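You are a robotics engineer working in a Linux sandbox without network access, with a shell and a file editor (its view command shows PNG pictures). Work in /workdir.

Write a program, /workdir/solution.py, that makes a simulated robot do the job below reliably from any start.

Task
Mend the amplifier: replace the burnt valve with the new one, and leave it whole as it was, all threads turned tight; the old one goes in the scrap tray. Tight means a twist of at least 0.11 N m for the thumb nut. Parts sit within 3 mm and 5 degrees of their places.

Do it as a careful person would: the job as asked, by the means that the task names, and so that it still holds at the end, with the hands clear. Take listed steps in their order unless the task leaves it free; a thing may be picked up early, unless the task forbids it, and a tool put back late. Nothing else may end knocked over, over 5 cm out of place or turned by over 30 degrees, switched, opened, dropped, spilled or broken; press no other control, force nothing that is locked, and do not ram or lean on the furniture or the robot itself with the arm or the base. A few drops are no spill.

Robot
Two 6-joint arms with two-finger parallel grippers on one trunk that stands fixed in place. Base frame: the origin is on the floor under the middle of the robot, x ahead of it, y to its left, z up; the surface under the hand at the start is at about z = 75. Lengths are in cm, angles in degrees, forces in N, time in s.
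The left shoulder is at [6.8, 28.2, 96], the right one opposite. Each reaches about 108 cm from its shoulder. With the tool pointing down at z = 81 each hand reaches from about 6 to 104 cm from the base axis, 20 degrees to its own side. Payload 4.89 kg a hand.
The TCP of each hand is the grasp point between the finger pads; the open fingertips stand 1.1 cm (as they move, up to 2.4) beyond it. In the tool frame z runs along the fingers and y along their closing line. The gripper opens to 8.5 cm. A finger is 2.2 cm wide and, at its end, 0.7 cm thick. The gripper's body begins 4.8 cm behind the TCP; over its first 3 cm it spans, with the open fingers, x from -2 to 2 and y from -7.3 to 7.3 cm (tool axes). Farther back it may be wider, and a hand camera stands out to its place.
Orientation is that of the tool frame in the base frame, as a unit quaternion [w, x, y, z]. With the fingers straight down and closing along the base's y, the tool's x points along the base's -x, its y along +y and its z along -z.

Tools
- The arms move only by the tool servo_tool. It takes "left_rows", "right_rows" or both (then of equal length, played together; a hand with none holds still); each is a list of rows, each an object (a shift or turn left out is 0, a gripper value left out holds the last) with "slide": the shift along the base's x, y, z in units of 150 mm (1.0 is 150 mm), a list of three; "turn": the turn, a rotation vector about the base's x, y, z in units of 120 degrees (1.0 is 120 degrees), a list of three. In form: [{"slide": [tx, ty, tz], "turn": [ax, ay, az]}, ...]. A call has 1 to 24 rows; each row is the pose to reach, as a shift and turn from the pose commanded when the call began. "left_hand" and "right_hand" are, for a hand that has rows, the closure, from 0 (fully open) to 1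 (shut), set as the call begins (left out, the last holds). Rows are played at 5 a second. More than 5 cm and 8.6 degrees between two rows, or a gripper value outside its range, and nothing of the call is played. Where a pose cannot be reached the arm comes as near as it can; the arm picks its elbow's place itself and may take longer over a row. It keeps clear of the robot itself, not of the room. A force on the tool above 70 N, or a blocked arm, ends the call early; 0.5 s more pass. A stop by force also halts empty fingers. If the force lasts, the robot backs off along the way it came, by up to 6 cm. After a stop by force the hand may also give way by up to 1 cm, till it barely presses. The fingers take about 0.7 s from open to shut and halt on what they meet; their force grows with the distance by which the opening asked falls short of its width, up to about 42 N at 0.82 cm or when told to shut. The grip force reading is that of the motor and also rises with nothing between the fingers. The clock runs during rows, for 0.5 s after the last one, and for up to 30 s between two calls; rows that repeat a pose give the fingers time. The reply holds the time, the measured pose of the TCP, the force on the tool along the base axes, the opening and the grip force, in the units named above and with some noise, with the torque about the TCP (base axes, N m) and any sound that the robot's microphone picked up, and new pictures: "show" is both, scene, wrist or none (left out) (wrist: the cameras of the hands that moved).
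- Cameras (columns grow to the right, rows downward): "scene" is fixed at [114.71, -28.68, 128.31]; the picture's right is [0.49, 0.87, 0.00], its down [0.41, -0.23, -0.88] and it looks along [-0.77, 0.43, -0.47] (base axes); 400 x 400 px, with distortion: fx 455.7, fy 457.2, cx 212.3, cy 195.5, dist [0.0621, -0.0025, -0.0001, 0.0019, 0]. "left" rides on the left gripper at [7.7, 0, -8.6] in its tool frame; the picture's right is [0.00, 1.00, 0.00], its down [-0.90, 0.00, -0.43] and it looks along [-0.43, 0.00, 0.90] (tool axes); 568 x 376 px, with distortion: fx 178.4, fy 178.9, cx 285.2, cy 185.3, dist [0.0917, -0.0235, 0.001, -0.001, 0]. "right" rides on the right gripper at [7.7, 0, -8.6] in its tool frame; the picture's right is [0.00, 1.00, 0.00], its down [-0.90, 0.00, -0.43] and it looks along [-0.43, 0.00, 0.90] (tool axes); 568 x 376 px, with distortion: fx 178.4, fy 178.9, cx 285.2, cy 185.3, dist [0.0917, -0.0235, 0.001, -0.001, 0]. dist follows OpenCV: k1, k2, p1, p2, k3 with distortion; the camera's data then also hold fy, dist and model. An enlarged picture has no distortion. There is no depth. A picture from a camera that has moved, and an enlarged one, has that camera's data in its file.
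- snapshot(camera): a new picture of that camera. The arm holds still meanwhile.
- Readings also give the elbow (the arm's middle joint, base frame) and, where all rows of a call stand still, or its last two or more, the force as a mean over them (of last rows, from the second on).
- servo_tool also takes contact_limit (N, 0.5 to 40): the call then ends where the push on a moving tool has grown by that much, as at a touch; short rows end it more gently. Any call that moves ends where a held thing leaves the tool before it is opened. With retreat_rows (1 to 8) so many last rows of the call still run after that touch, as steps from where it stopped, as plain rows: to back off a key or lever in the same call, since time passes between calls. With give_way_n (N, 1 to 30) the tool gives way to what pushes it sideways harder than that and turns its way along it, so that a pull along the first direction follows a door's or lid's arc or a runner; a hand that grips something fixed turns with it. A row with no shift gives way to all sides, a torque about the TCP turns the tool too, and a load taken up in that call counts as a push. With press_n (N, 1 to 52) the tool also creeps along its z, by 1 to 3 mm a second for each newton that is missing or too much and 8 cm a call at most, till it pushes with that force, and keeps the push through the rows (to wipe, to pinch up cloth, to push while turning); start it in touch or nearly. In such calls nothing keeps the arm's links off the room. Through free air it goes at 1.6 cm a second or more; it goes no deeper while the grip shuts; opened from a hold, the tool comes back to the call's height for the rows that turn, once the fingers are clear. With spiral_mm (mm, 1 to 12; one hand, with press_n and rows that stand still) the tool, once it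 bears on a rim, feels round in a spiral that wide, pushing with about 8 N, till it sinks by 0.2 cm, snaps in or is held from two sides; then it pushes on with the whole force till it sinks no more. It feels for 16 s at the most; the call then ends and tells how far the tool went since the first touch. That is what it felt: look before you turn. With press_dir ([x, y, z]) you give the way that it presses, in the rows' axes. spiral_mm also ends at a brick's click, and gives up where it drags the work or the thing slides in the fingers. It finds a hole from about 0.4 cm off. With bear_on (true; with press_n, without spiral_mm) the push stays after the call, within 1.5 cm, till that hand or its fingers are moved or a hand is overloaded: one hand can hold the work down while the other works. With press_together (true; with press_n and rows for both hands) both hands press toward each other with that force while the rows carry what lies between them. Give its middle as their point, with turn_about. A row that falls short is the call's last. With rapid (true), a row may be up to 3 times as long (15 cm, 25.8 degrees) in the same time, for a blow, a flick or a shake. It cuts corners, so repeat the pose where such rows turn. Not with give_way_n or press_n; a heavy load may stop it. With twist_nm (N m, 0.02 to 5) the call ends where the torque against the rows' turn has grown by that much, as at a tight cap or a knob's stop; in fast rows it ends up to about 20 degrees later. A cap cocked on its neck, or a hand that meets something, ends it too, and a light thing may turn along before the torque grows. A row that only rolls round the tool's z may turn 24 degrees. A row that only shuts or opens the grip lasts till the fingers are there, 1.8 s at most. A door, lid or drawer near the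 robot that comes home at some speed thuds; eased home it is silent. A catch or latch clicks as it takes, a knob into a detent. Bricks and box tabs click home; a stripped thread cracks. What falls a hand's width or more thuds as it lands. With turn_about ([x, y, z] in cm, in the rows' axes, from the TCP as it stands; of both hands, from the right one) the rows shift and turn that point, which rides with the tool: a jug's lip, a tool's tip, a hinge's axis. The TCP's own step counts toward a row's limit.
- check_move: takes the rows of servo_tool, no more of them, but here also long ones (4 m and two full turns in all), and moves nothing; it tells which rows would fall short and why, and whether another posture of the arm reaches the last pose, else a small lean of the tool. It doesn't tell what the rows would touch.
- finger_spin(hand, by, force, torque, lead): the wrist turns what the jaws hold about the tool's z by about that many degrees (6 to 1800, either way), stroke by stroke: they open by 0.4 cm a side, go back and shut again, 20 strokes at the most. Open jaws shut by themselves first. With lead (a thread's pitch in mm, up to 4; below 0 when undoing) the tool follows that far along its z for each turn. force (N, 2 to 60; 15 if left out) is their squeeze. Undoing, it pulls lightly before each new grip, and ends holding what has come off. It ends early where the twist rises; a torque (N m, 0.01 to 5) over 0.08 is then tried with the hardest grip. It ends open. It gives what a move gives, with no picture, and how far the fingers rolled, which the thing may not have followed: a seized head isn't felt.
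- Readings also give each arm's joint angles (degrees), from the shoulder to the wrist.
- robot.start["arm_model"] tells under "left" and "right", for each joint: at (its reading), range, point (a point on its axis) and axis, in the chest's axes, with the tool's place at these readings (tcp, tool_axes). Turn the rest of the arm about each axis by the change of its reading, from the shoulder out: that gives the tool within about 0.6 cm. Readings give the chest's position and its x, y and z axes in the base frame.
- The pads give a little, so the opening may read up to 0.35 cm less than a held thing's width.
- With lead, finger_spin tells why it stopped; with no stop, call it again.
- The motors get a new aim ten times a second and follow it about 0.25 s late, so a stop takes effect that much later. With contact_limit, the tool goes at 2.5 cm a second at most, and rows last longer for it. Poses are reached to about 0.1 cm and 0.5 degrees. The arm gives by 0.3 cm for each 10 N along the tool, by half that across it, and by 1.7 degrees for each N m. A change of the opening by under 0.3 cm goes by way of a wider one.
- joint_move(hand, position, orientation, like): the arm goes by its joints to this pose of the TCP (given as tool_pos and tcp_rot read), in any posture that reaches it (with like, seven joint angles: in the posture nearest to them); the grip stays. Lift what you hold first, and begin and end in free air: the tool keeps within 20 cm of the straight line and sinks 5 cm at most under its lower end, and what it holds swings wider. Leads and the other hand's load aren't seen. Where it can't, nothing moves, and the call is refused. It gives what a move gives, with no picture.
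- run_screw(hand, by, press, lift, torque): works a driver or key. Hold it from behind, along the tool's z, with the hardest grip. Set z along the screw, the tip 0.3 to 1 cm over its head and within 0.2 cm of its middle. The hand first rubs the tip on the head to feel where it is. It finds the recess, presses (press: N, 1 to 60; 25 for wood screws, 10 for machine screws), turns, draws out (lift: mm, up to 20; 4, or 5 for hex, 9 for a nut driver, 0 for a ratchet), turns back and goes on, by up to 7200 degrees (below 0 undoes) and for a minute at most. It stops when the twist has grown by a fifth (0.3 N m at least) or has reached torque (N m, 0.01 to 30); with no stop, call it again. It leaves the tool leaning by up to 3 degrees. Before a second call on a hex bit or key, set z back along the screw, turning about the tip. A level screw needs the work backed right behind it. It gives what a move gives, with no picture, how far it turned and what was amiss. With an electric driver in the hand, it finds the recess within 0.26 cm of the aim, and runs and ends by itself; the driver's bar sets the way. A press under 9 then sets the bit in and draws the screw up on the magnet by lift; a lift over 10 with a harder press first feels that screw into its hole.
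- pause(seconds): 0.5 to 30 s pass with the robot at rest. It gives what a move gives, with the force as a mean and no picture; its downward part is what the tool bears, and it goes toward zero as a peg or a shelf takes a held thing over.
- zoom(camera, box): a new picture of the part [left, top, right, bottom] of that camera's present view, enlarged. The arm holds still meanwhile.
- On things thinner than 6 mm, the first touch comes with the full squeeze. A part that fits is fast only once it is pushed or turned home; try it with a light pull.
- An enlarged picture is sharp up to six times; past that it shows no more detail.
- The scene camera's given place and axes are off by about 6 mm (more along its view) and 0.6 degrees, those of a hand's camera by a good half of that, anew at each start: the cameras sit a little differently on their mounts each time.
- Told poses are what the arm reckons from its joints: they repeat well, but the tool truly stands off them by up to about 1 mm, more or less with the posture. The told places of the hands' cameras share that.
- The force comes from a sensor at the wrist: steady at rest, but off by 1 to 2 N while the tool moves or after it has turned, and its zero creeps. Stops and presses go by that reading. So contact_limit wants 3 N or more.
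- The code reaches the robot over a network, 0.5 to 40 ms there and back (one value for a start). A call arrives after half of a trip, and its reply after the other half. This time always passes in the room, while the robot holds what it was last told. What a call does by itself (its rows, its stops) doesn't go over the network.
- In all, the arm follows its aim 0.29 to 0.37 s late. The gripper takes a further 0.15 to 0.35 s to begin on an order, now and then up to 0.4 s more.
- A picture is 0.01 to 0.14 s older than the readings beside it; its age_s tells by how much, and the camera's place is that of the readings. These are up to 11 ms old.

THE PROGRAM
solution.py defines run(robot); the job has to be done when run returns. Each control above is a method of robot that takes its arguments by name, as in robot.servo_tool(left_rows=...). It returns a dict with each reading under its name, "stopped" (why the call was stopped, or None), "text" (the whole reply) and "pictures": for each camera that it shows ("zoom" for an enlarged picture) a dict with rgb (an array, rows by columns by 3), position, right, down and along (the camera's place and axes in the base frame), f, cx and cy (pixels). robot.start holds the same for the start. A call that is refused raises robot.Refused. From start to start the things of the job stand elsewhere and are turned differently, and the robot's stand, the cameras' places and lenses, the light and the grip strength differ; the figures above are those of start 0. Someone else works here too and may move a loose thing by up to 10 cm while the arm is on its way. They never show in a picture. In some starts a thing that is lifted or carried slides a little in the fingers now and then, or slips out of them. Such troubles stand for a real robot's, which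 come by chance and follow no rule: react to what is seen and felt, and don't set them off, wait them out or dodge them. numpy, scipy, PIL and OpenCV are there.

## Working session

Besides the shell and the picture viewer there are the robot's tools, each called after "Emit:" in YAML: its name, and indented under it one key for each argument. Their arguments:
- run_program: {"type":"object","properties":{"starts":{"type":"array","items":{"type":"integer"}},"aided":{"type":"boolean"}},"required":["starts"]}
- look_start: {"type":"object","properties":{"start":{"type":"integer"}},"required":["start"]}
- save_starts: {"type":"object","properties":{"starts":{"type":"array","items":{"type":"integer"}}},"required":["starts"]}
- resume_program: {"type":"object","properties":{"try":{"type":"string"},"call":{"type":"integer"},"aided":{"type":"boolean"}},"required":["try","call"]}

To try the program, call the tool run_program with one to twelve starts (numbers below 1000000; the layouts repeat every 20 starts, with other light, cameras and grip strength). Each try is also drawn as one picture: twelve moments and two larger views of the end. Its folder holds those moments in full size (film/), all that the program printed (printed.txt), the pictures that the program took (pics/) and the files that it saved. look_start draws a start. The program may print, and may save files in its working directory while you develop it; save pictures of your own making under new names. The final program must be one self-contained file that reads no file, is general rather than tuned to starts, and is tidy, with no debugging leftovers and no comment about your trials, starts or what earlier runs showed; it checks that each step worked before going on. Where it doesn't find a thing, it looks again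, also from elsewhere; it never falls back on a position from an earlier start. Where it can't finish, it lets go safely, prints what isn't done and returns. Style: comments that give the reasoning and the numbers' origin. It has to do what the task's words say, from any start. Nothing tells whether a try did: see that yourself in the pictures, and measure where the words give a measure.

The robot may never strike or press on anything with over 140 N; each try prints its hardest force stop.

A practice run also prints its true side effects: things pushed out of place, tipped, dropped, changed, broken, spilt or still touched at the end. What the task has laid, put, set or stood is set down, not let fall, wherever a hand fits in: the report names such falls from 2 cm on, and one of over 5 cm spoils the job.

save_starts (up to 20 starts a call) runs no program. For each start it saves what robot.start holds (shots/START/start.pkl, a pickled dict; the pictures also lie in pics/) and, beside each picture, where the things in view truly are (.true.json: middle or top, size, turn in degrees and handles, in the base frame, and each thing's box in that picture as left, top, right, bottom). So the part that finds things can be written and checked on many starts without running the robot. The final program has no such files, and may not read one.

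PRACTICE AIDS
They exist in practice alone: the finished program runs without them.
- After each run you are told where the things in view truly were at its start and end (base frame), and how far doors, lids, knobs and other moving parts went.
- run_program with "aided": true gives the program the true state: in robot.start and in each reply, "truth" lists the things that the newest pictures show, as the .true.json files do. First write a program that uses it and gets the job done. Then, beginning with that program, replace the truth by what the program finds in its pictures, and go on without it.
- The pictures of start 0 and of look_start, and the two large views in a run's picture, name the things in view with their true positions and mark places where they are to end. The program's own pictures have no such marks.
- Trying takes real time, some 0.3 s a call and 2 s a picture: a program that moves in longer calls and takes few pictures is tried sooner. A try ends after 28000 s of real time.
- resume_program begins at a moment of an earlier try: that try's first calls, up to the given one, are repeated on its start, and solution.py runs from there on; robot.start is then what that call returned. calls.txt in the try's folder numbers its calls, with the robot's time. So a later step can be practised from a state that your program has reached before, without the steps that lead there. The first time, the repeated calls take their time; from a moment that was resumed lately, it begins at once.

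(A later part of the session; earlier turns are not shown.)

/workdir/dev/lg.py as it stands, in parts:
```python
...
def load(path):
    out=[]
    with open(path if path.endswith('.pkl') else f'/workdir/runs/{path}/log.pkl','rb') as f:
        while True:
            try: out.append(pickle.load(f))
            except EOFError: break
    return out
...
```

```bash
cd /workdir; cat src/g_job.py
```

```text
# ---------------------------------------------------------------- handling

ROOM = 1.4      # the jaws open this much wider than a part
SQUEEZE = 0.8   # and shut this much narrower, which gives about their full force
STEEPEST = 60   # the hand's largest lean, camera up: there its wrist just clears the bench
PITCH = 0.08    # of the studs: a nut rises by 0.5 cm in the six and a quarter turns that free it
TIGHT = 0.17    # N m: half as much again as is asked; the pads slip from about 0.2 on
# Where a part stands on a rim, it is tried at these shifts; all parts fit within about 0.12 cm.
FEEL_ROUND = [np.zeros(3)] + [turn(a * Z) @ (r * X) for r, n in ((0.13, 6), (0.27, 10)) for a in np.arange(n) * 360 / n]


class Job(Workplace):
    def __init__(self, robot):
        super().__init__(robot)
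        self.bumps = []          # poses at which the hand met something unforeseen

    def risk(self, hand, opening, part):
        """How much of the hand, and of the camera's line of sight, would be within 1 cm of something."""
        corners = hand_parts(opening)
        lines = np.linspace(corners[:, 0], corners[:, 1], 6)
        skin = np.concatenate([lines, (lines + np.roll(lines, 1, axis=2)) / 2]).reshape(-1, 3)
        points = hand(np.concatenate([skin, np.linspace(self.arm.camera.t, 2 * Z, 12)]))
        gaps = np.min([thing.gap(points) for thing in self.standing(but=part)], axis=0)
        risk = np.sum(np.maximum(0, 1 - gaps) ** 2) + 5 * np.sum(gaps == 0)
        # The clutter's outline is rough, so it counts for less.
        risk += 0.1 * np.sum(np.maximum(0, 1 - self.clutter.query(points)[0]) ** 2)
        return risk + 10 * sum(span(hand.t, bump.t) < 3 and angle(hand.R[:, 0], bump.R[:, 0]) < 25
                               for bump in self.bumps)

    def best(self, part, options):
        """Of these poses of the hand, each with what speaks against it, the clearest that the arm reaches.
        A wrist near the middle of its range breaks ties."""
        arm, opening = self.arm, 2 * part.radius + ROOM
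        options = [(hand, cost + abs(arm.posture(hand)[1]) / 1000) for hand, cost in options if arm.reaches(hand)]
        if not options:
            raise Failure(f'the arm does not reach where the {part.name} needs it')
        return min(options, key=lambda option: self.risk(option[0], opening, part) + option[1])[0]

    def descend(self, goal):
        if self.arm.feel(goal):
            self.bumps.append(goal)
            raise Setback('the hand met something on its way down')

    def grips(self, part):
        """The poses in which the hand can take the part, and what speaks against each."""
        pose, (height, beyond) = part.pose, part.hold
        point = pose(height * Z)
        if not part.round:
            turns = [(pose.R @ hand_at(point, yaw).R, 0) for yaw in (-90, 90)]
        elif pose.tilt < 10:
            # The usual grip shuts from front to back, so that the fingers pass between the power valves.
            usual = pose.yaw - 90 * self.arm.sign
            turns = [(hand_at(point, usual + yaw).R, 0.3 * (yaw != 0)) for yaw in range(0, 360, 15)]
        elif pose.tilt > 170:
            turns = [(hand_at(point, yaw, -30).R, 0) for yaw in range(0, 360, 15)]
        else:
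            # The jaws shut across its axis. With the camera down at the part's top end, the hand can
            # then swing it upright; any other grip only serves to carry it to where there is room.
            yaw = heading(pose.R[:, 2]) + 180
            ways = [(yaw, lean) for lean in (-30, -15, 0, 15)] + [(yaw + 180, lean) for lean in (15, 0)]
            turns = [(hand_at(point, *way).R, 3 * (way != ways[0] and pose.tilt > 55)) for way in ways]
        floor = part.middle()[2] - part.depth(pose.R)
        for R, cost in turns:
            hand = Pose(point - beyond * R[:, 2], R)
            tips = hand(hand_parts(2 * part.radius)[0, 0])[:, 2].min()
            yield hand + max(0, floor + 0.2 - tips) * Z, cost

    def reach_for(self, part):
        """Ends with the open jaws round the part. It is looked at from just above and again from
        there, since it may be moved while the hand is on its way."""
        arm, hand = self.arm, self.best(part, self.grips(part))
        grip = part.pose.inverse() @ hand
        above = (part.middle()[2] + part.depth(part.pose.R) + 3.6 - hand.t[2]) * Z
        self.travel(hand, 2 * part.radius + ROOM)
        self.descend(hand + above)
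        self.glance(part)
        arm.move(part.pose @ grip + above)
        self.descend(part.pose @ grip)
        self.glance(part)
        self.descend(part.pose @ grip)

    def take(self, part):
        """Ends with the part in the fingers, clear of where it was."""
        self.choose_arm(*self.stations(part))
        arm = self.arm
        self.reach_for(part)
        if part.fitted and part is self.burnt:
            # No look at the socket's place is closer than this one.
            self.place_amplifier(Pose(level(part.pose.t, self.bench), self.amplifier.pose.R))
        if part in self.nuts and span(part.pose.t, self.amplifier.pose(part.home.t)) < 0.4:
            self.unscrew(part)
        else:
            arm.jaws(2 * part.radius - SQUEEZE)
        if abs(arm.opening - 2 * part.radius) > 0.4:
            part.lost = True
            raise Setback(f'the jaws did not shut on the {part.name}')
        held = arm.pose.inverse() @ part.pose
        # The jaws have centred the part between them.
        arm.load, arm.held, part.fitted = part, held - held(part.hold[0] * Z)[1] * Y, False
        # The valve leaves its socket at 10 N, the other parts with less.
        if arm.feel(arm.aim + part.height * Z, force=20):
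            self.release()
            raise Setback(f'the {part.name} is stuck')
        self.rise()

    def stations(self, part):
        """The poses that one arm has to reach to deal with this part."""
        places = [part.middle(), self.amplifier.pose(part.home.t)]
        hands = [hand_at(level(place, self.clear_height())) for place in places]
        return hands + [hand_at(self.tray.middle(), 180, STEEPEST)] * (part is self.burnt)

    def check_hold(self):
        """Sees how the load sits in the fingers. The camera looks along the plane in which it can slide
        and so judges that plane poorly; a slide straight down is believed if it explains the picture."""
        arm, part = self.arm, self.arm.load
        views = [arm.look(part.middle(arm.pose @ arm.held), part.extent + 1.5, past_load=False)]
        hand, was = arm.pose, arm.pose @ arm.held
        pose = search(views, part.shape, [was], lattice(1.2, 0.03, [hand.R[:, 2]]), 0.05)
        arm.held, simple = fit(views, part.shape, hand.inverse() @ pose, (HELD / 10, 0.05, 0.3, HELD, HELD, HELD), hand)
        if simple < 0.6:
            pose = search(views, part.shape, turned(part, was, [hand.R[:, 1]], 20),
                          lattice(1.2, 0.06, hand.R.T[[0, 2]]), 0.06)
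            held, agreement = fit(views, part.shape, hand.inverse() @ pose, (0.2, 0.05, 0.2, HELD, 2, HELD), hand)
            if agreement > simple + 0.1:
                arm.held = held

    def slant(self):
        """The lean at which the hand would hold its load upright."""
        axis = self.arm.held.R[:, 2]
        return math.degrees(math.atan2(axis[0], -axis[2]))

    def fetch(self, part):
        """Ends with the part upright in the fingers. One that has fallen over is stood up on the bench
        first, a quarter turn at a time."""
        for _ in range(5):
            if self.amplifier.lost or part.lost:
                self.look_again(self.amplifier)
            if not self.arm.load:
                if part.lost:
                    part.fitted = False
                    self.find(part)
                self.take(part)
            self.check_hold()
            if abs(self.slant()) < 6:
                return
            self.park(part)
        raise Setback(f'the {part.name} would not stand up')

    def set_down(self, hand):
        """Lowers the load until it bears on what is under it, which should be about here, and lets go."""
        arm = self.arm
        self.travel(hand)
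        if arm.feel(hand + 0.9 * Z) or not arm.feel(hand - 1.2 * Z, pace=0.1):
            self.bumps.append(hand)
            raise Setback(f'the {arm.load.name} did not come down where it should')
        self.release()
        self.rise()

    def release(self):
        part = self.arm.let_go()
        self.arm.jaws(2 * part.radius + ROOM)

    def park(self, part):
        """Sets the load down on the bench where there is most room, upright if the grip allows it."""
        arm = self.arm
        lean = STEEPEST + 3 - (STEEPEST + 3 - self.slant()) % 90
        spots = self.work_area(1)
        outline = np.outer(np.linspace(-1, 1, 7), self.amplifier.pose.R[:, 1]) * (part.half_length - part.radius)
        points = (spots[:, None] + outline).reshape(-1, 3)
        # The fifth nearest point of the clutter, since a stain on the mat may have left a few.
        gaps = [self.clutter.query(points, [5])[0][:, 0], *(thing.gap(points) for thing in self.standing())]
        room = np.min(gaps, axis=0).reshape(len(spots), -1).min(1) - part.radius
        merit = np.minimum(room, 6) - 0.05 * np.linalg.norm(spots - self.amplifier.pose.t, axis=1)
        spot = next(spot for spot in spots[np.argsort(-merit)]
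                    if arm.posture(hand_at(spot + 24 * Z))[0] > 1 and all(span(spot, b.t) > 5 for b in self.bumps))
        if part.round:
            # A leaning hand keeps its wrist on the robot's side, where the bench ends.
            yaws = range(135, 226, 15) if lean > 20 else range(0, 360, 15)
            turns = [hand_at(spot, yaw, lean).R @ arm.held.R for yaw in yaws]
        else:
            turns = [self.amplifier.pose.R]
        hand = self.best(part, [((part.resting(R) + spot) @ arm.held.inverse(), 0) for R in turns])
        self.set_down(hand)
        part.pose = hand @ arm.held

    def clear_away(self, part):
        self.fetch(part)
        self.park(part)

    def discard(self, part):
        """Lays the valve in the tray: leaning far over, its foot is set down and the rest follows."""
        if not part.fitted and not self.arm.load and self.in_tray(part):
            return
        self.fetch(part)
        arm, tray = self.arm, self.tray
        self.look_again(tray)
        turns = [hand_at(tray.pose.t, yaw, STEEPEST - 3).R @ arm.held.R for yaw in range(135, 226, 15)]
        hand = self.best(part, [((part.resting(R) + tray.pose(0.4 * Z)) @ arm.held.inverse(), 0) for R in turns])
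        self.travel(hand)
        self.descend(hand + 4 * Z)
        was = tray.pose.t
        self.glance(tray)
        self.set_down(hand + (tray.pose.t - was))
        part.lost = True
        if not self.in_tray(part):
            raise Setback(f'the {part.name} is not in the tray')

    def in_tray(self, part):
        if part.lost:
            self.find(part)
        return np.all(abs(self.tray.pose.inverse()(part.middle())) < (5.2, 3.95, 3.5))

    # ---- putting together

    def line_up(self, part):
        """The hand's pose with the load at its home, after a fresh look at what it has to fit."""
        arm, amplifier = self.arm, self.amplifier

        def hand_for(yaw):
            return amplifier.pose @ part.home @ Pose(R=turn(yaw * Z)) @ arm.held.inverse()

        # A part goes back turned as it was, but a nut needs most of the wrist's range for its first turn.
        options = [(hand_for(yaw), 0.3 * (yaw != 0)) for yaw in (range(0, 360, 15) if part.round else [0])]
        if part in self.nuts:
            options = [option for option in options if arm.posture(option[0])[1] > 140]
        hand = self.best(part, options)
        yaw = (amplifier.pose.inverse() @ hand @ arm.held).yaw
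        if part is self.guard:
            aside = 6, 6 * np.sign(hand.R[:, 1] @ (hand.t - arm.shoulder)), 0
            left, right = (self.sight(POST, way * STUD_AT + 12.5 * Z, hand, aside) for way in (1, -1))
            swing = math.degrees((right - left) @ amplifier.pose.R[:, 0] / (2 * STUD_AT[1]))
            self.place_amplifier(amplifier.pose.nudged(np.r_[(left + right) / 2, swing * Z]))
        elif part in self.nuts:
            self.place_amplifier(amplifier.pose + self.sight(STUD, level(part.home.t, 13.5), hand, 2 * X))
        else:
            # From so far above, the socket's place is told only within 0.15 cm: enough to see if it has moved.
            shift = self.sight(SOCKET if part is self.valve else SEATED_VALVE, 6 * Z, hand, 5 * X)
            self.place_amplifier(amplifier.pose + shift * (np.linalg.norm(shift) > 0.2))
        self.travel(hand_for(yaw))
        self.check_hold()
        return hand_for(yaw)

    def seat(self, part, rim, force, has_taken):
        """Lowers the load to its home. If it is off, it stops on a rim that much higher."""
        arm, hand = self.arm, self.line_up(part)
        for shift in FEEL_ROUND:
            over = hand + shift + (rim + 0.4) * Z
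            arm.move(over.at_height(max(arm.aim.t[2], over.t[2])))
            if arm.feel(over) and arm.pose.t[2] > over.t[2] + 0.6:
                break
            arm.move(over.at_height(arm.aim.t[2]), within=0.04)
            # The arm gives by 0.03 cm for each newton.
            touched = arm.feel(hand + shift - (0.4 + 0.03 * force) * Z, force, pace=0.1)
            if touched and has_taken(arm.pose.t[2] - hand.t[2]):
                return
            arm.feel(arm.aim.at_height(over.t[2]), force=15)
        self.amplifier.lost = True
        raise Setback(f'the {part.name} did not go home')

    def confirm(self, part):
        """Checks that the part sits at its home as closely as the task asks. It was felt to go there,
        so a fainter sight of it will do."""
        home = self.amplifier.pose @ part.home
        self.rise()
        part.lost = True
        if not self.inspect(part, home, doubt=0.7):
            raise Setback(f'the {part.name} is not seen at its place')
        if np.linalg.norm(part.pose.t - home.t) > 0.3 or part.pose.tilt > 5:
            raise Setback(f'the {part.name} does not sit right')
        part.fitted = True

    def put_back(self, part, rim, force):
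        """Valve and can are fast once they have snapped in; the guard only has to sink over its studs."""
        self.fetch(part)
        self.seat(part, rim, force, lambda high: high < rim / 2 if part is self.guard else 'snap' in self.arm.heard)
        self.release()
        self.confirm(part)

    # ---- threads; a call of finger_spin lasts for a good two turns

    def unscrew(self, nut):
        arm = self.arm
        for _ in range(5):
            height = arm.pose.t[2]
            arm.spin(by=-1800, force=40, lead=-10 * PITCH)
            nut.pose += (arm.pose.t[2] - height) * Z
            if 'come off' in arm.stopped:
                return
        nut.lost = True
        raise Setback(f'the {nut.name} does not come off')

    def start_thread(self, high):
        """Turns the nut on about its own axis; it has taken if it then withstands a light pull. Its foot
        stands 0.45 high where it has slipped over the stud's end, and 0.8 where it has not."""
        arm = self.arm
        if high > 0.9:
            return False
        axis = ((arm.pose @ arm.held).t - arm.pose.t).tolist()
        arm.roll(-300, sink=0.05 + PITCH, turn_about=axis)
        if arm.feel(arm.aim + 0.6 * Z, pace=0.1):
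            return True
        arm.roll(300, turn_about=axis)
        return False

    def tighten(self, nut):
        """Runs the nut down, then proves the twist with the hardest grip."""
        arm = self.arm
        hand = hand_at(self.amplifier.pose(nut.home.t) + sum(nut.hold) * Z)
        hand = hand_at(hand.t, -arm.posture(hand)[1])
        for _ in range(4):
            arm.move(hand + 3 * PITCH * Z, within=0.06)
            arm.spin(by=1800, force=15, torque=TIGHT, lead=10 * PITCH)
            if arm.stopped:
                break
        arm.move(hand, within=0.06)
        arm.jaws(0)
        arm.roll(-45, pace=2.5, twist_nm=TIGHT)
        tight = bool(arm.stopped)
        arm.jaws(2 * nut.radius + ROOM)
        return tight

    def screw_on(self, nut):
        self.fetch(nut)
        self.seat(nut, 0.85, 4, self.start_thread)
        self.release()
        if not self.tighten(nut):
            raise Setback(f'the {nut.name} does not come tight')
        self.confirm(nut)

    # ---- the whole

    def withdraw(self):
        """After a setback: straight up, with the load if it comes along freely."""
        arm = self.arm
        if arm.load and arm.feel(arm.aim + Z, force=15):
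            arm.let_go().lost = True
        if not arm.load:
            arm.jaws(min(arm.opening + 1, 8.5))
        self.rise()

    def persist(self, step, *arguments):
        for attempt in range(8):
            try:
                if attempt:
                    self.withdraw()
                return step(*arguments)
            except Setback as setback:
                print(f'{setback}; trying again')
        raise Failure('too many setbacks')

    def give_up(self):
        """Puts down what is held, on a free place or else on whatever is under it, and clears the hand."""
        arm = self.arm
        try:
            self.withdraw()
            if arm.load:
                self.park(arm.load)
        except (Setback, Failure):
            if arm.load:
                arm.feel(arm.aim.at_height(self.bench))
                self.release()
        self.retire(arm)

    def steps(self):
        """Rims: the socket stands 0.5 over the seated valve's foot, the can's skirt 0.8, and the studs
        1.2 over the guard's plate. Forces: the valve snaps in at 12 N and the can at 4."""
        return [('find the things', self.take_stock),
                *((f'take off the {part.name}', self.clear_away, part) for part in (*self.nuts, self.guard, self.can)),
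                ('lay the burnt valve in the tray', self.discard, self.burnt),
                ('plug in the new valve', self.put_back, self.valve, 0.5, 18),
                ('put the can back', self.put_back, self.can, 0.8, 8),
                ('put the guard back', self.put_back, self.guard, 1.2, 4),
                *((f'screw the {nut.name} tight', self.screw_on, nut) for nut in self.nuts),
                ('take the hand away', lambda: self.retire(self.arm))]


def run(robot):
    job = Job(robot)
    steps = job.steps()
    try:
        while steps:
            job.persist(*steps[0][1:])
            steps.pop(0)
        print('The amplifier is mended.')
    except (Failure, robot.Refused) as failure:
        print(f'Stopped: {failure}. Not done: {"; ".join(step[0] for step in steps)}.')
        with contextlib.suppress(Setback, robot.Refused):
            job.give_up()
```

```bash
cd /workdir; cat dev/trace.py; cat dev/x3.py; cat dev/ev.sh; cat dev/t16.py; cat dev/t17.py; ls runs; ls runs/020*
```

```text
# ---- development only
import pickle, time as _time
class Logged:
    def __init__(self, robot):
        self._r, self.start, self.Refused = robot, robot.start, robot.Refused
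        self._f = open('log.pkl', 'wb'); self.n = -1; self.clock = 0; self.truth = {}
        self._put('start', {}, robot.start)
    def _put(self, name, kw, r):
        self.n += 1; self.clock = r.get('clock', self.clock)
        if r.get('truth'): self.truth = r['truth']
        d = dict(r)
        d['pictures'] = {c: {**p, 'rgb': cv2.imencode('.png', p['rgb'])[1]} for c, p in r.get('pictures', {}).items()}
        pickle.dump((name, '/'.join(_stack[-2:]), kw, d), self._f); self._f.flush()
        heard = [l for l in r['text'].split('\n') if 'heard' in l]
        if r['stopped'] or heard or name == 'finger_spin':
            s = 'right' if 'right_rows' in kw or kw.get('hand') == 'right' else 'left'
            _note(f"! {name} {(r['stopped'] or '')[:70]} {heard} pos {r[s + '_tool_pos']} F {r[s + '_wrist_force']} T {r[s + '_ft_torque'][2]} w {r[s + '_width']}")
    def __getattr__(self, name):
        fn = getattr(self._r, name)
        def call(**kw):
            r = fn(**kw); self._put(name, kw, r); return r
        return call
_stack = []; _R = []; _ev = []
def _note(s): print(f"{_R[0].n:4d} {_R[0].clock:6.1f} " + ' ' * len(_stack) + s, file=_ev[0], flush=True)
def _show(x):
    if isinstance(x, Pose): return f"[{x.t[0]:.2f} {x.t[1]:.2f} {x.t[2]:.2f} y{x.yaw:.1f} t{x.tilt:.1f}]"
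    if isinstance(x, Thing): return x.name
    if isinstance(x, (float, np.floating)): return f"{x:.2f}"
    if isinstance(x, np.ndarray) and x.size < 7: return str(np.round(x, 2))
    if isinstance(x, (bool, int, str, np.bool_)): return str(x)
    if isinstance(x, tuple): return ' '.join(map(_show, x))
    return ''
_TRUE = {'guard': 'valve guard', 'can': 'screening can', 'left nut': 'thumb nut', 'right nut': 'thumb nut'}
def _err(th, pose):
    ts = [t for t in _R[0].truth if t['name'] == _TRUE.get(th.name, th.name) and 'centre' in t]
    if not ts or pose is None: return ''
    mid = pose((2.85 if 'valve' in th.name else 6.95 if th.name == 'amplifier' else th.height / 2) * Z + (3 * X if th.name == 'amplifier' else 0))
    t = min(ts, key=lambda t: np.linalg.norm(mid - t['centre']))
    return f" ERR {th.name} {np.round(mid - t['centre'], 2)} tilt {pose.tilt:.1f}/{t.get('tilt')}"
def _wrap(owner, name):
    fn = getattr(owner, name)
    def wrapped(self, *a, **k):
        th = next((x for x in a if isinstance(x, Thing)), None)
        _note(f"{name} {_show(a)}"); _stack.append(name + (':' + th.name if th else ''))
        try: out = fn(self, *a, **k)
        except Exception as e:
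            _stack.pop(); _note(f"{name} RAISED {e}"); raise
        _stack.pop()
        if name == 'check_hold': _note(f"= held {_show(self.arm.held)} slant {self.slant():.1f}" + _err(self.arm.load, self.arm.pose @ self.arm.held))
        elif name in ('glance', 'inspect'): _note(f"= {_show(out)} {_show(th.pose)}" + _err(th, th.pose))
        elif _show(out): _note(f"= {_show(out)}")
        return out
    setattr(owner, name, wrapped)
for _n in 'calibrate find inspect glance sight survey retire'.split(): _wrap(Workplace, _n)
for _n in 'best take check_hold park discard seat confirm unscrew start_thread screw_on withdraw set_down tighten'.split():
    if hasattr(Job, _n): _wrap(Job, _n)
_fit, _scan, _run = fit, scan, run
def fit(*a, **k):
    out = _fit(*a, **k)
    if not _stack or not _stack[-1].startswith('calibrate'): _note(f"fit {_show(out)}")
    return out
def scan(*a, **k):
    t = _time.process_time(); out = _scan(*a, **k); _note(f"scan {_time.process_time() - t:.1f}s {_show(tuple(out))}"); return out
def run(robot):
    _ev.append(open('events.txt', 'w')); _R.append(Logged(robot))
    (experiment if 'experiment' in globals() else _run)(_R[0])


def experiment(robot):
    jobs = []
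    init = Job.__init__
    def keep(self, r): init(self, r); jobs.append(self)
    Job.__init__ = keep
    _run(robot)
    J = jobs[0]; A = J.arm
    for nut in J.nuts:
        if not nut.fitted: continue
        hand = hand_at(nut.pose.t + 2.6 * Z); hand = hand_at(hand.t, -A.posture(hand)[1])
        J.travel(hand, 3.5); J.descend(hand); A.move(hand, within=0.05)
        def rd():
            r = robot.pause(seconds=0.5); return r['left_ft_torque'][2]
        def yaw():
            A.look(nut.middle(), 3)
            ts = [t for t in robot.truth if t['name'] == 'thumb nut']
            return min(ts, key=lambda t: span(t['centre'], nut.pose.t))['yaw'] if ts else None
        z = rd(); out = [yaw()]; A.jaws(0)
        for k in range(8):
            A.roll(-1 if k < 5 else -5); out.append((round(z - rd(), 2), yaw()))
        _note(f'PROBE {out}')
        A.jaws(3.5); J.rise()
#!/bin/sh
# ev.sh run from to [exclude-regex]
awk -v a=$2 -v b=$3 '$1>=a && $1<=b' /workdir/runs/$1/events.txt | sed 's/servo_tool stopped in row//; s/(left hand): the force on the tool changed by as m[uch]*//; s/  */ /g' | grep -v -E "${4:-^$}" | cut -c1-170
import sys; sys.path.insert(0,'/workdir/dev')
from lg import *
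L=load(sys.argv[1]); a,b=int(sys.argv[2]),int(sys.argv[3])
for i,(n,t,k,d) in enumerate(L):
    if a<=i<=b:
        if n=='zoom':
            print(i,'zoom',[(x['centre'],x['yaw']) for x in d.get('truth',[]) if x['name']=='thumb nut']); continue
        r=k.get('left_rows',[{}])[-1]
        print(i,n[:6],d['clock'],'turn',round(r.get('turn',[0,0,0])[2]*120,1),'h',k.get('left_hand'),'j7',d['left_joint angles'][6],d['left_tool_pos'],'F',d['left_wrist_force'],'T',d['left_ft_torque'],'w',d['left_width'],'g',d['left_gripper_force'],(d['stopped'] or '')[:60],[l for l in d['text'].split('\n') if 'roll' in l or 'heard' in l])
import sys; sys.path.insert(0,'/workdir/dev')
from lg import *
for run in sys.argv[1:]:
    L=load(run); row=[]; on=False
    for i,(n,t,k,d) in enumerate(L):
        if n=='servo_tool' and k.get('left_hand')==1.0:
            on=True; row=[f"{run} {i} {t[-16:]} g={d['left_gripper_force']} z0={prev} grip {d['left_ft_torque'][2]}:"]
        elif on and n=='servo_tool':
            if 'left_hand' in k: on=False; print(*row,'open',d['left_ft_torque'][2],'j7',d['left_joint angles'][6])
            else: row.append(f"{d['left_ft_torque'][2]}"+(f" STOP {d['stopped'][11:18]} j7 {d['left_joint angles'][6]}" if d['stopped'] else ''))
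        if 'left_ft_torque' in d: prev=d['left_ft_torque'][2]
002_start0
003_start0
004_start0
005_start0
006_start0
007_start0
008_start0
009_start0
010_start0
011_start0
012_start0
013_start0
013_start1
013_start10
013_start11
013_start2
013_start3
013_start4
013_start5
013_start6
013_start7
013_start8
013_start9
014_start0
014_start15
015_start1
015_start10
015_start11
015_start12
015_start2
015_start3
015_start4
015_start5
015_start6
015_start7
015_start8
015_start9
016_start0
016_start2
017_start0
018_start0
019_start0
019_start15
020_start10
020_start12
020_start13
020_start5
020_start7
020_start9
runs/020_start10:
calls.txt
events.txt
film
film.png
log.pkl
pics
printed.txt
solution.py

runs/020_start12:
calls.txt
events.txt
film
film.png
log.pkl
pics
printed.txt
solution.py

runs/020_start13:
calls.txt
events.txt
film
film.png
log.pkl
pics
printed.txt
solution.py

runs/020_start5:
calls.txt
events.txt
film
film.png
log.pkl
pics
printed.txt
solution.py

runs/020_start7:
calls.txt
events.txt
film
film.png
log.pkl
pics
printed.txt
solution.py

runs/020_start9:
calls.txt
events.txt
film
film.png
log.pkl
pics
printed.txt
solution.py
```

```bash
cd /workdir; for s in 5 7 10 12 13; do echo "== $s"; grep -n -E "tighten|finger_spin|torque grew|PROBE" runs/020_start$s/events.txt | sed 's/  */ /g' | tail -n 16 | cut -c1-220; done
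```

```text
== 5
31: 73 177.5 ! finger_spin [] pos [65.97, 21.47, 90.88] F [-4.0, 4.2, -1.2] T -0.08 w 3.4
32: 74 241.8 ! finger_spin [] pos [66.03, 21.46, 91.07] F [-4.3, 4.0, -1.1] T -0.06 w 3.4
33: 75 303.1 ! finger_spin it has come off its thread and is still held [] pos [66.0, 21.45, 91.64] F [-4.2, 3.9, -1.6] T -0.07 w 2.21
52: 93 400.6 ! finger_spin [] pos [65.94, 4.52, 90.8] F [-3.5, 4.1, -1.1] T -0.06 w 3.4
53: 94 464.2 ! finger_spin [] pos [66.02, 4.41, 90.98] F [-3.9, 4.2, -1.2] T -0.06 w 3.32
54: 95 526.1 ! finger_spin it has come off its thread and is still held [] pos [65.96, 4.46, 91.67] F [-3.5, 4.1, -2.1] T -0.06 w 2.21
267: 361 990.3 tighten left nut
268: 364 1062.2 ! finger_spin [] pos [66.06, 21.45, 90.71] F [0.1, 0.0, 0.4] T 0.03 w 3.36
269: 367 1129.1 ! finger_spin the twist at the wrist rose to the torque asked for [] pos [65.98, 21.46, 90.76] F [-2.6, 2.4, -0.3] T -0.01 w 3.28
270: 370 1135.9 ! servo_tool stopped in row 9 (left hand): the torque grew by the amount asked; the [] pos [65.99, 21.44, 90.63] F [0.7, -0.9, 0.2] T -0.15 w 2.12
304: 404 1187.8 tighten right nut
305: 407 1259.0 ! finger_spin [] pos [65.96, 4.45, 90.63] F [0.4, 0.1, -0.3] T 0.0 w 3.36
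306: 410 1325.8 ! finger_spin the twist at the wrist rose to the torque asked for [] pos [66.0, 4.39, 90.68] F [-1.4, 1.7, -0.4] T -0.03 w 3.28
307: 416 1334.8 ! servo_tool stopped in row 3 (left hand): the torque grew by the amount asked; the [] pos [65.93, 4.46, 90.62] F [-0.2, 0.2, 0.0] T -0.11 w 2.21
316: 462 1388.6 PROBE [22.0, (-0.04, 21.0), (0.02, 21.0), (0.01, 21.0), (0.0, 21.0), (0.06, 21.0), (0.04, 21.0), (0.08, 21.0), (-0.12, 21.0)]
317: 494 1418.1 PROBE [-116.0, (-0.07, -116.0), (-0.03, -116.0), (-0.01, -117.0), (-0.03, -117.0), (-0.04, -117.0), (-0.03, -117.0), (0.03, -117.0), (-0.08, -117.0)]
== 7
34: 76 364.3 ! finger_spin [] pos [66.06, 6.54, 91.43] F [1.0, 1.4, -0.3] T -0.07 w 3.34
35: 77 426.6 ! finger_spin [] pos [66.01, 6.58, 91.56] F [-3.0, -2.7, 0.3] T 0.12 w 3.23
61: 111 508.1 ! finger_spin it has come off its thread and is still held [] pos [66.09, 6.55, 91.73] F [-4.9, -5.4, 0.1] T 0.21 w 2.17
80: 129 605.1 ! finger_spin [] pos [66.11, -10.44, 90.77] F [-2.8, -2.6, 0.5] T 0.1 w 3.31
81: 130 668.4 ! finger_spin [] pos [66.15, -10.51, 90.99] F [-2.5, -2.5, 0.2] T 0.1 w 3.27
82: 131 728.5 ! finger_spin it has come off its thread and is still held [] pos [66.12, -10.41, 91.62] F [-2.5, -3.0, -0.9] T 0.1 w 2.2
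305: 420 1235.8 tighten left nut
306: 426 1310.4 ! finger_spin [] pos [66.08, 6.57, 90.8] F [-0.6, -0.6, -0.1] T 0.02 w 3.23
307: 431 1379.8 ! finger_spin the twist at the wrist rose to the torque asked for [] pos [66.02, 6.55, 90.8] F [-1.8, -1.2, 0.0] T 0.06 w 3.23
308: 434 1384.8 ! servo_tool stopped in row 3 (left hand): the torque grew by the amount asked; the [] pos [66.04, 6.54, 90.63] F [-0.1, -0.4, 0.2] T -0.17 w 2.2
342: 469 1437.7 tighten right nut
343: 473 1508.7 ! finger_spin [] pos [66.09, -10.46, 90.65] F [-0.1, -0.4, -0.1] T -0.01 w 3.23
344: 476 1576.2 ! finger_spin the twist at the wrist rose to the torque asked for [] pos [66.09, -10.47, 90.71] F [-1.2, -1.2, 0.4] T 0.05 w 3.23
345: 482 1585.0 ! servo_tool stopped in row 3 (left hand): the torque grew by the amount asked; the [] pos [66.08, -10.48, 90.61] F [0.3, 0.7, -0.1] T -0.18 w 2.2
354: 529 1641.5 PROBE [-22.0, (-0.05, -22.0), (-0.04, -22.0), (-0.06, -22.0), (0.02, -22.0), (-0.08, -23.0), (0.03, -23.0), (0.09, -23.0), (-0.02, -23.0)]
355: 561 1670.4 PROBE [-125.0, (-0.08, -125.0), (-0.01, -125.0), (-0.08, -126.0), (-0.07, -126.0), (-0.05, -126.0), (0.0, -126.0), (0.04, -126.0), (-0.03, -126.0)]
== 10
32: 74 251.6 ! finger_spin [] pos [71.03, 21.57, 91.06] F [-1.3, -10.5, -3.3] T 0.09 w 3.28
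33: 75 315.3 ! finger_spin it has come off its thread and is still held [] pos [71.06, 21.56, 91.68] F [-1.3, -10.3, -3.9] T 0.08 w 2.21
53: 93 417.5 ! finger_spin [] pos [71.12, 4.59, 90.86] F [-1.2, -9.8, -2.7] T 0.07 w 3.28
54: 94 483.2 ! finger_spin [] pos [71.07, 4.55, 91.07] F [-1.2, -9.8, -3.3] T 0.07 w 3.28
55: 95 546.9 ! finger_spin it has come off its thread and is still held [] pos [71.1, 4.56, 91.7] F [-0.7, -9.8, -3.2] T 0.06 w 2.21
308: 421 1128.3 tighten left nut
309: 426 1205.7 ! finger_spin [] pos [71.04, 21.57, 90.78] F [0.1, 0.3, 0.0] T -0.01 w 3.28
310: 430 1276.6 ! finger_spin the twist at the wrist rose to the torque asked for [] pos [71.05, 21.61, 90.6] F [0.0, -5.2, -1.2] T 0.04 w 3.33
311: 433 1282.4 ! servo_tool stopped in row 4 (left hand): the torque grew by the amount asked; the [] pos [71.1, 21.58, 90.65] F [0.0, 0.1, 0.0] T -0.18 w 2.16
352: 489 1383.1 tighten right nut
353: 493 1458.3 ! finger_spin [] pos [71.14, 4.59, 90.73] F [-0.5, -0.3, 0.6] T 0.01 w 3.25
354: 496 1532.8 ! finger_spin [] pos [71.12, 4.56, 90.67] F [-0.7, -0.1, 0.2] T 0.0 w 3.25
355: 499 1555.8 ! finger_spin the twist at the wrist rose to the torque asked for [] pos [71.08, 4.54, 90.87] F [-0.2, -2.3, -0.7] T 0.04 w 3.25
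356: 503 1563.8 ! servo_tool stopped in row 3 (left hand): the torque grew by the amount asked; the [] pos [71.07, 4.59, 90.61] F [0.1, -0.2, 0.1] T -0.15 w 2.16
365: 546 1614.9 PROBE [10.0, (-0.02, 9.0), (-0.03, 9.0), (-0.11, 8.0), (-0.1, 7.0), (-0.05, 6.0), (-0.16, 2.0), (-0.14, -2.0), (-0.25, -5.0)]
366: 581 1648.1 PROBE [-62.0, (-0.12, -63.0), (-0.13, -63.0), (-0.25, -63.0), (-0.22, -64.0), (-0.15, -64.0), (-0.21, -65.0), (-0.04, -65.0), (-0.12, -66.0)]
== 12
54: 110 228.5 ! finger_spin [] pos [61.01, 11.48, 90.93] F [-0.9, 2.4, 1.7] T 0.03 w 3.29
55: 111 291.9 ! finger_spin [] pos [61.01, 11.45, 91.13] F [-0.2, 2.4, 1.5] T 0.03 w 3.36
56: 112 353.2 ! finger_spin it has come off its thread and is still held [] pos [61.01, 11.47, 91.89] F [-0.9, 1.8, 1.0] T 0.02 w 2.13
76: 130 453.4 ! finger_spin [] pos [61.0, -5.54, 90.85] F [0.3, 1.9, 2.0] T 0.03 w 3.39
77: 131 517.4 ! finger_spin [] pos [60.97, -5.49, 91.05] F [1.0, 0.9, 1.1] T 0.03 w 3.39
78: 132 579.0 ! finger_spin it has come off its thread and is still held [] pos [60.99, -5.51, 91.71] F [0.4, 1.3, 1.4] T 0.02 w 2.2
269: 357 984.9 tighten left nut
270: 363 1060.8 ! finger_spin [] pos [61.02, 11.45, 90.69] F [0.4, 0.7, 0.7] T 0.0 w 3.39
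271: 366 1128.2 ! finger_spin the twist at the wrist rose to the torque asked for [] pos [60.96, 11.49, 90.85] F [-1.2, 1.6, 1.2] T 0.02 w 3.36
272: 369 1135.2 ! servo_tool stopped in row 10 (left hand): the torque grew by the amount asked; th [] pos [60.92, 11.53, 90.66] F [0.2, -0.1, -0.7] T -0.1 w 2.17
306: 406 1192.2 tighten right nut
307: 409 1264.0 ! finger_spin [] pos [60.98, -5.53, 90.73] F [0.8, -0.1, 0.6] T 0.0 w 3.29
308: 412 1332.1 ! finger_spin the twist at the wrist rose to the torque asked for [] pos [60.98, -5.51, 90.78] F [0.2, 0.6, 0.6] T 0.0 w 3.29
309: 415 1337.6 ! servo_tool stopped in row 4 (left hand): the torque grew by the amount asked; the [] pos [60.91, -5.46, 90.64] F [-0.4, -1.2, -0.1] T -0.09 w 2.17
318: 458 1388.8 PROBE [-136.0, (-0.02, -136.0), (0.01, -136.0), (0.05, -136.0), (0.0, -136.0), (-0.03, -136.0), (0.03, -136.0), (-0.02, -136.0), (-0.14, -137.0)]
319: 490 1417.9 PROBE [-129.0, (-0.1, -130.0), (-0.12, -130.0), (-0.05, -130.0), (-0.1, -131.0), (-0.1, -131.0), (-0.03, -131.0), (-0.03, -131.0), (0.02, -131.0)]
== 13
31: 73 179.0 ! finger_spin [] pos [65.92, 21.54, 90.79] F [2.1, 3.1, -4.9] T -0.09 w 3.38
32: 74 243.1 ! finger_spin [] pos [66.01, 21.51, 90.93] F [1.7, 3.1, -4.1] T -0.09 w 3.38
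33: 75 304.7 ! finger_spin it has come off its thread and is still held [] pos [65.97, 21.49, 91.61] F [2.8, 3.4, -4.8] T -0.1 w 2.2
53: 93 402.8 ! finger_spin [] pos [66.0, 4.48, 90.78] F [2.1, 3.7, -4.0] T -0.09 w 3.38
54: 94 466.8 ! finger_spin [] pos [65.98, 4.5, 90.91] F [2.2, 2.4, -3.7] T -0.09 w 3.38
55: 95 528.2 ! finger_spin it has come off its thread and is still held [] pos [66.01, 4.5, 91.46] F [1.3, 2.6, -3.7] T -0.09 w 2.2
245: 320 927.5 tighten left nut
246: 325 1001.0 ! finger_spin [] pos [65.98, 21.5, 90.6] F [0.1, 0.5, 1.8] T 0.01 w 3.27
247: 331 1072.7 ! finger_spin the twist at the wrist rose to the torque asked for [] pos [65.97, 21.48, 90.73] F [1.6, 2.1, -0.9] T -0.02 w 3.34
248: 334 1079.8 ! servo_tool stopped in row 10 (left hand): the torque grew by the amount asked; th [] pos [65.98, 21.5, 90.64] F [0.8, 0.0, 1.7] T -0.17 w 2.13
365: 527 1374.0 tighten right nut
366: 533 1448.9 ! finger_spin [] pos [65.96, 4.5, 90.57] F [-0.1, -1.4, -0.3] T 0.0 w 3.34
367: 536 1516.1 ! finger_spin the twist at the wrist rose to the torque asked for [] pos [65.97, 4.48, 90.71] F [1.2, 0.6, -1.1] T -0.04 w 3.27
368: 539 1521.2 ! servo_tool stopped in row 3 (left hand): the torque grew by the amount asked; the [] pos [65.95, 4.5, 90.61] F [-0.7, -0.5, -0.1] T -0.16 w 2.2
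377: 582 1570.6 PROBE [21.0, (-0.13, 21.0), (-0.05, 21.0), (-0.08, 20.0), (-0.01, 20.0), (0.01, 20.0), (0.03, 20.0), (0.06, 20.0), (-0.08, 20.0)]
378: 614 1599.1 PROBE [-26.0, (-0.01, -26.0), (-0.05, -26.0), (-0.14, -26.0), (0.0, -27.0), (-0.06, -27.0), (-0.06, -27.0), (0.04, -27.0), (0.03, -27.0)]
```

```bash
cd /workdir; cat dev/lg.py; PYTHONPATH=dev python - <<'E'
from lg import *
L=load('020_start5')
for t in L[0][3]['truth']: print(t)
print(L[370][3]['text'])
print(L[367][3]['text'])
E
python dev/t16.py 020_start5 364 373; python dev/t16.py 020_start10 430 435;  python dev/t16.py 020_start10 520 548
```

```text
import pickle,sys,numpy as np,cv2
def load(path):
    out=[]
    with open(path if path.endswith('.pkl') else f'/workdir/runs/{path}/log.pkl','rb') as f:
        while True:
            try: out.append(pickle.load(f))
            except EOFError: break
    return out
def pic(d,cam=None):
    ps=d['pictures']; p=dict(ps[cam] if cam else list(ps.values())[0]); p['rgb']=cv2.imdecode(p['rgb'],1)
    for k in ('position','right','down','along'): p[k]=np.array(p[k],float)
    return p
if __name__=='__main__':
    L=load(sys.argv[1]); t0,t1=float(sys.argv[2]),float(sys.argv[3]); names=sys.argv[4:]
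    for i,(n,tag,kw,d) in enumerate(L):
        if t0<=d.get('clock',-1)<=t1:
            s='right' if 'right_rows' in kw or kw.get('hand')=='right' or kw.get('camera')=='right' else 'left'
            k={a:(len(b) if 'rows' in a else (round(b,2) if isinstance(b,float) else b)) for a,b in kw.items() if a not in('box','camera')}
            print(i,n[:5],tag,k,d['clock'],d[s+'_tool_pos'],'F',d[s+'_wrist_force'],'w',d[s+'_width'],'g',d[s+'_gripper_force'],(d['stopped'] or '')[:60],[l for l in d['text'].split('\n') if 'heard' in l],[(t['centre'],t['tilt']) for t in d.get('truth',[]) if t['name'] in names])
364 finger 1062.2 turn 0 h None j7 -150.3 [66.06, 21.45, 90.71] F [0.1, 0.0, 0.4] T [0.01, 0.02, 0.03] w 3.36 g 0.1  ['fingers rolled: 1050.0']
365 servo_ 1066.0 turn 75.2 h None j7 -74.7 [65.95, 21.45, 90.79] F [-1.2, 1.4, -0.1] T [-0.13, -0.2, 0.0] w 3.36 g 0.0  []
366 servo_ 1069.8 turn 75.2 h None j7 0.1 [65.93, 21.43, 90.89] F [-3.9, 4.0, -0.8] T [-0.42, -0.65, -0.04] w 3.36 g 0.0  []
367 finger 1129.1 turn 0 h None j7 -45.3 [65.98, 21.46, 90.76] F [-2.6, 2.4, -0.3] T [-0.26, -0.44, -0.01] w 3.28 g 0.1 the twist at the wrist rose to the torque asked for ['fingers rolled: 816.0']
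368 servo_ 1131.9 turn 45.1 h None j7 0.0 [65.99, 21.47, 90.62] F [-3.9, 3.8, -0.5] T [-0.38, -0.64, -0.02] w 3.28 g 0.1  []
369 servo_ 1133.1 turn 0.0 h 1.0 j7 0.1 [65.98, 21.44, 90.63] F [-4.1, 3.6, -0.4] T [-0.43, -0.68, -0.03] w 2.21 g 28.0  []
370 servo_ 1135.9 turn -45.0 h None j7 -16.9 [65.99, 21.44, 90.63] F [0.7, -0.9, 0.2] T [0.01, 0.13, -0.15] w 2.12 g 27.2 stopped in row 9 (left hand): the torque grew by the amount  []
371 servo_ 1137.1 turn 0.0 h 0.5835294117647059 j7 -16.4 [66.0, 21.44, 90.63] F [1.0, -0.5, 0.2] T [0.03, 0.16, 0.02] w 3.57 g 0.0  []
372 servo_ 1138.5 turn 0.0 h None j7 -16.4 [66.02, 21.44, 93.48] F [0.7, -0.8, -0.4] T [0.07, 0.1, -0.01] w 3.57 g 0.0  []
373 servo_ 1140.9 turn -98.8 h None j7 -115.2 [66.03, 21.44, 93.52] F [3.7, -3.3, 0.0] T [0.33, 0.57, 0.03] w 3.57 g 0.1  []
430 finger 1276.6 turn 0 h None j7 -57.3 [71.05, 21.61, 90.6] F [0.0, -5.2, -1.2] T [0.77, 0.08, 0.04] w 3.33 g 0.1 the twist at the wrist rose to the torque asked for ['fingers rolled: 812.0']
431 servo_ 1279.9 turn 56.9 h None j7 -0.2 [71.1, 21.61, 90.64] F [-1.2, -10.4, -2.1] T [1.57, -0.02, 0.07] w 3.35 g 0.1  []
432 servo_ 1281.2 turn 0.0 h 1.0 j7 -0.2 [71.1, 21.58, 90.65] F [-1.4, -11.8, -2.5] T [1.34, -0.05, 0.09] w 2.16 g 43.3  []
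433 servo_ 1282.4 turn -45.0 h None j7 -1.4 [71.1, 21.58, 90.65] F [0.0, 0.1, 0.0] T [-0.03, 0.0, -0.18] w 2.16 g 43.7 stopped in row 4 (left hand): the torque grew by the amount  []
434 servo_ 1283.9 turn 0.0 h 0.5835294117647059 j7 -0.9 [71.1, 21.58, 90.65] F [0.3, 0.2, -0.2] T [-0.02, 0.05, 0.01] w 3.56 g 0.0  []
435 servo_ 1285.4 turn 0.0 h None j7 -0.8 [71.12, 21.59, 93.53] F [0.0, 0.3, -0.6] T [-0.04, -0.02, 0.0] w 3.56 g 0.1  []
520 pause 1595.0 turn 0 h None j7 0.2 [71.03, 21.63, 90.64] F [0.3, -0.2, 0.1] T [0.03, 0.06, 0.0] w 3.56 g 0.1  []
521 zoom [([71.0, 21.5, 88.7], 10.0), ([71.0, 4.5, 88.7], -62.0)]
522 servo_ 1596.3 turn 0.0 h 1.0 j7 0.3 [71.02, 21.59, 90.65] F [0.1, -2.6, 0.0] T [-0.18, 0.05, 0.03] w 2.13 g 44.0  []
523 servo_ 1597.6 turn -1.0 h None j7 -0.5 [71.02, 21.59, 90.64] F [0.5, -1.2, 0.3] T [-0.14, 0.03, 0.15] w 2.13 g 43.9  []
524 pause 1598.6 turn 0 h None j7 -0.6 [71.02, 21.59, 90.64] F [0.5, -1.1, -0.3] T [0.27, -0.03, 0.02] w 2.13 g 43.4  []
525 zoom [([71.0, 21.5, 88.7], 9.0), ([71.0, 4.5, 88.7], -62.0)]
526 servo_ 1599.9 turn -1.0 h None j7 -1.4 [71.02, 21.59, 90.64] F [-0.4, 0.5, 0.9] T [-0.15, 0.1, 0.16] w 2.13 g 44.0  []
527 pause 1600.9 turn 0 h None j7 -1.5 [71.02, 21.59, 90.64] F [0.4, -0.9, 0.1] T [0.26, -0.03, 0.03] w 2.13 g 43.9  []
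528 zoom [([71.0, 21.5, 88.7], 9.0), ([71.0, 4.5, 88.7], -62.0)]
529 servo_ 1602.2 turn -1.0 h None j7 -2.3 [71.02, 21.59, 90.63] F [-0.1, 0.8, 0.6] T [-0.16, 0.12, 0.24] w 2.13 g 43.8  []
530 pause 1603.2 turn 0 h None j7 -2.5 [71.02, 21.59, 90.63] F [-0.8, 0.2, 1.0] T [-0.22, 0.05, 0.11] w 2.13 g 43.6  []
531 zoom [([71.0, 21.5, 88.7], 8.0), ([71.0, 4.5, 88.7], -62.0)]
532 servo_ 1604.6 turn -1.0 h None j7 -3.2 [71.02, 21.59, 90.63] F [0.3, -1.0, 0.5] T [0.24, -0.02, 0.09] w 2.13 g 44.2  []
533 pause 1605.6 turn 0 h None j7 -3.3 [71.02, 21.59, 90.62] F [0.2, 1.2, -0.3] T [0.1, 0.07, 0.1] w 2.13 g 44.1  []
534 zoom [([71.0, 21.5, 88.7], 7.0), ([71.0, 4.5, 88.7], -62.0)]
535 servo_ 1606.9 turn -1.0 h None j7 -4.4 [71.02, 21.59, 90.62] F [-0.4, -1.3, 0.4] T [0.15, -0.01, 0.19] w 2.13 g 43.7  []
536 pause 1607.9 turn 0 h None j7 -4.5 [71.02, 21.59, 90.62] F [1.0, -0.9, -0.2] T [0.26, -0.01, 0.05] w 2.13 g 44.3  []
537 zoom [([71.0, 21.5, 88.7], 6.0), ([71.0, 4.5, 88.7], -62.0)]
538 servo_ 1609.2 turn -5.0 h None j7 -9.2 [71.02, 21.59, 90.62] F [-0.2, 0.8, 0.2] T [-0.35, 0.03, 0.22] w 2.13 g 43.2  []
539 pause 1610.2 turn 0 h None j7 -9.4 [71.02, 21.59, 90.62] F [-0.6, 1.5, 1.0] T [-0.37, 0.13, 0.16] w 2.16 g 44.1  []
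540 zoom [([71.0, 21.5, 88.7], 2.0), ([71.0, 4.5, 88.7], -62.0)]
541 servo_ 1611.5 turn -5.0 h None j7 -13.9 [71.02, 21.59, 90.62] F [0.3, 1.6, 0.8] T [-0.31, 0.13, 0.38] w 2.16 g 43.7  []
542 pause 1612.5 turn 0 h None j7 -14.2 [71.01, 21.59, 90.61] F [1.1, 1.0, 0.4] T [0.05, -0.08, 0.14] w 2.16 g 44.4  []
543 zoom [([71.0, 21.5, 88.7], -2.0), ([71.0, 4.5, 88.7], -62.0)]
544 servo_ 1613.8 turn -5.0 h None j7 -19.0 [71.02, 21.6, 90.61] F [0.5, 1.5, 0.6] T [-0.07, -0.07, 0.31] w 2.16 g 44.0  []
545 pause 1614.9 turn 0 h None j7 -19.3 [71.01, 21.6, 90.61] F [1.6, 2.2, 0.1] T [-0.17, 0.06, 0.25] w 2.16 g 44.0  []
546 zoom [([71.0, 21.5, 88.7], -5.0), ([71.0, 4.5, 88.7], -62.0)]
547 servo_ 1616.2 turn 0.0 h 0.5882352941176471 j7 -19.8 [71.02, 21.6, 90.61] F [0.3, 1.8, 0.2] T [-0.27, 0.02, -0.01] w 3.56 g 0.0  []
548 servo_ 1617.7 turn 0.0 h None j7 -19.8 [71.04, 21.61, 93.55] F [0.2, 1.7, 0.1] T [-0.24, -0.01, -0.02] w 3.56 g 0.1  []Traceback (most recent call last):
  File "<stdin>", line 1, in <module>
  File "/workdir/dev/lg.py", line 1, in <module>
    import pickle,sys,numpy as np,cv2
ModuleNotFoundError: No module named 'cv2'
```

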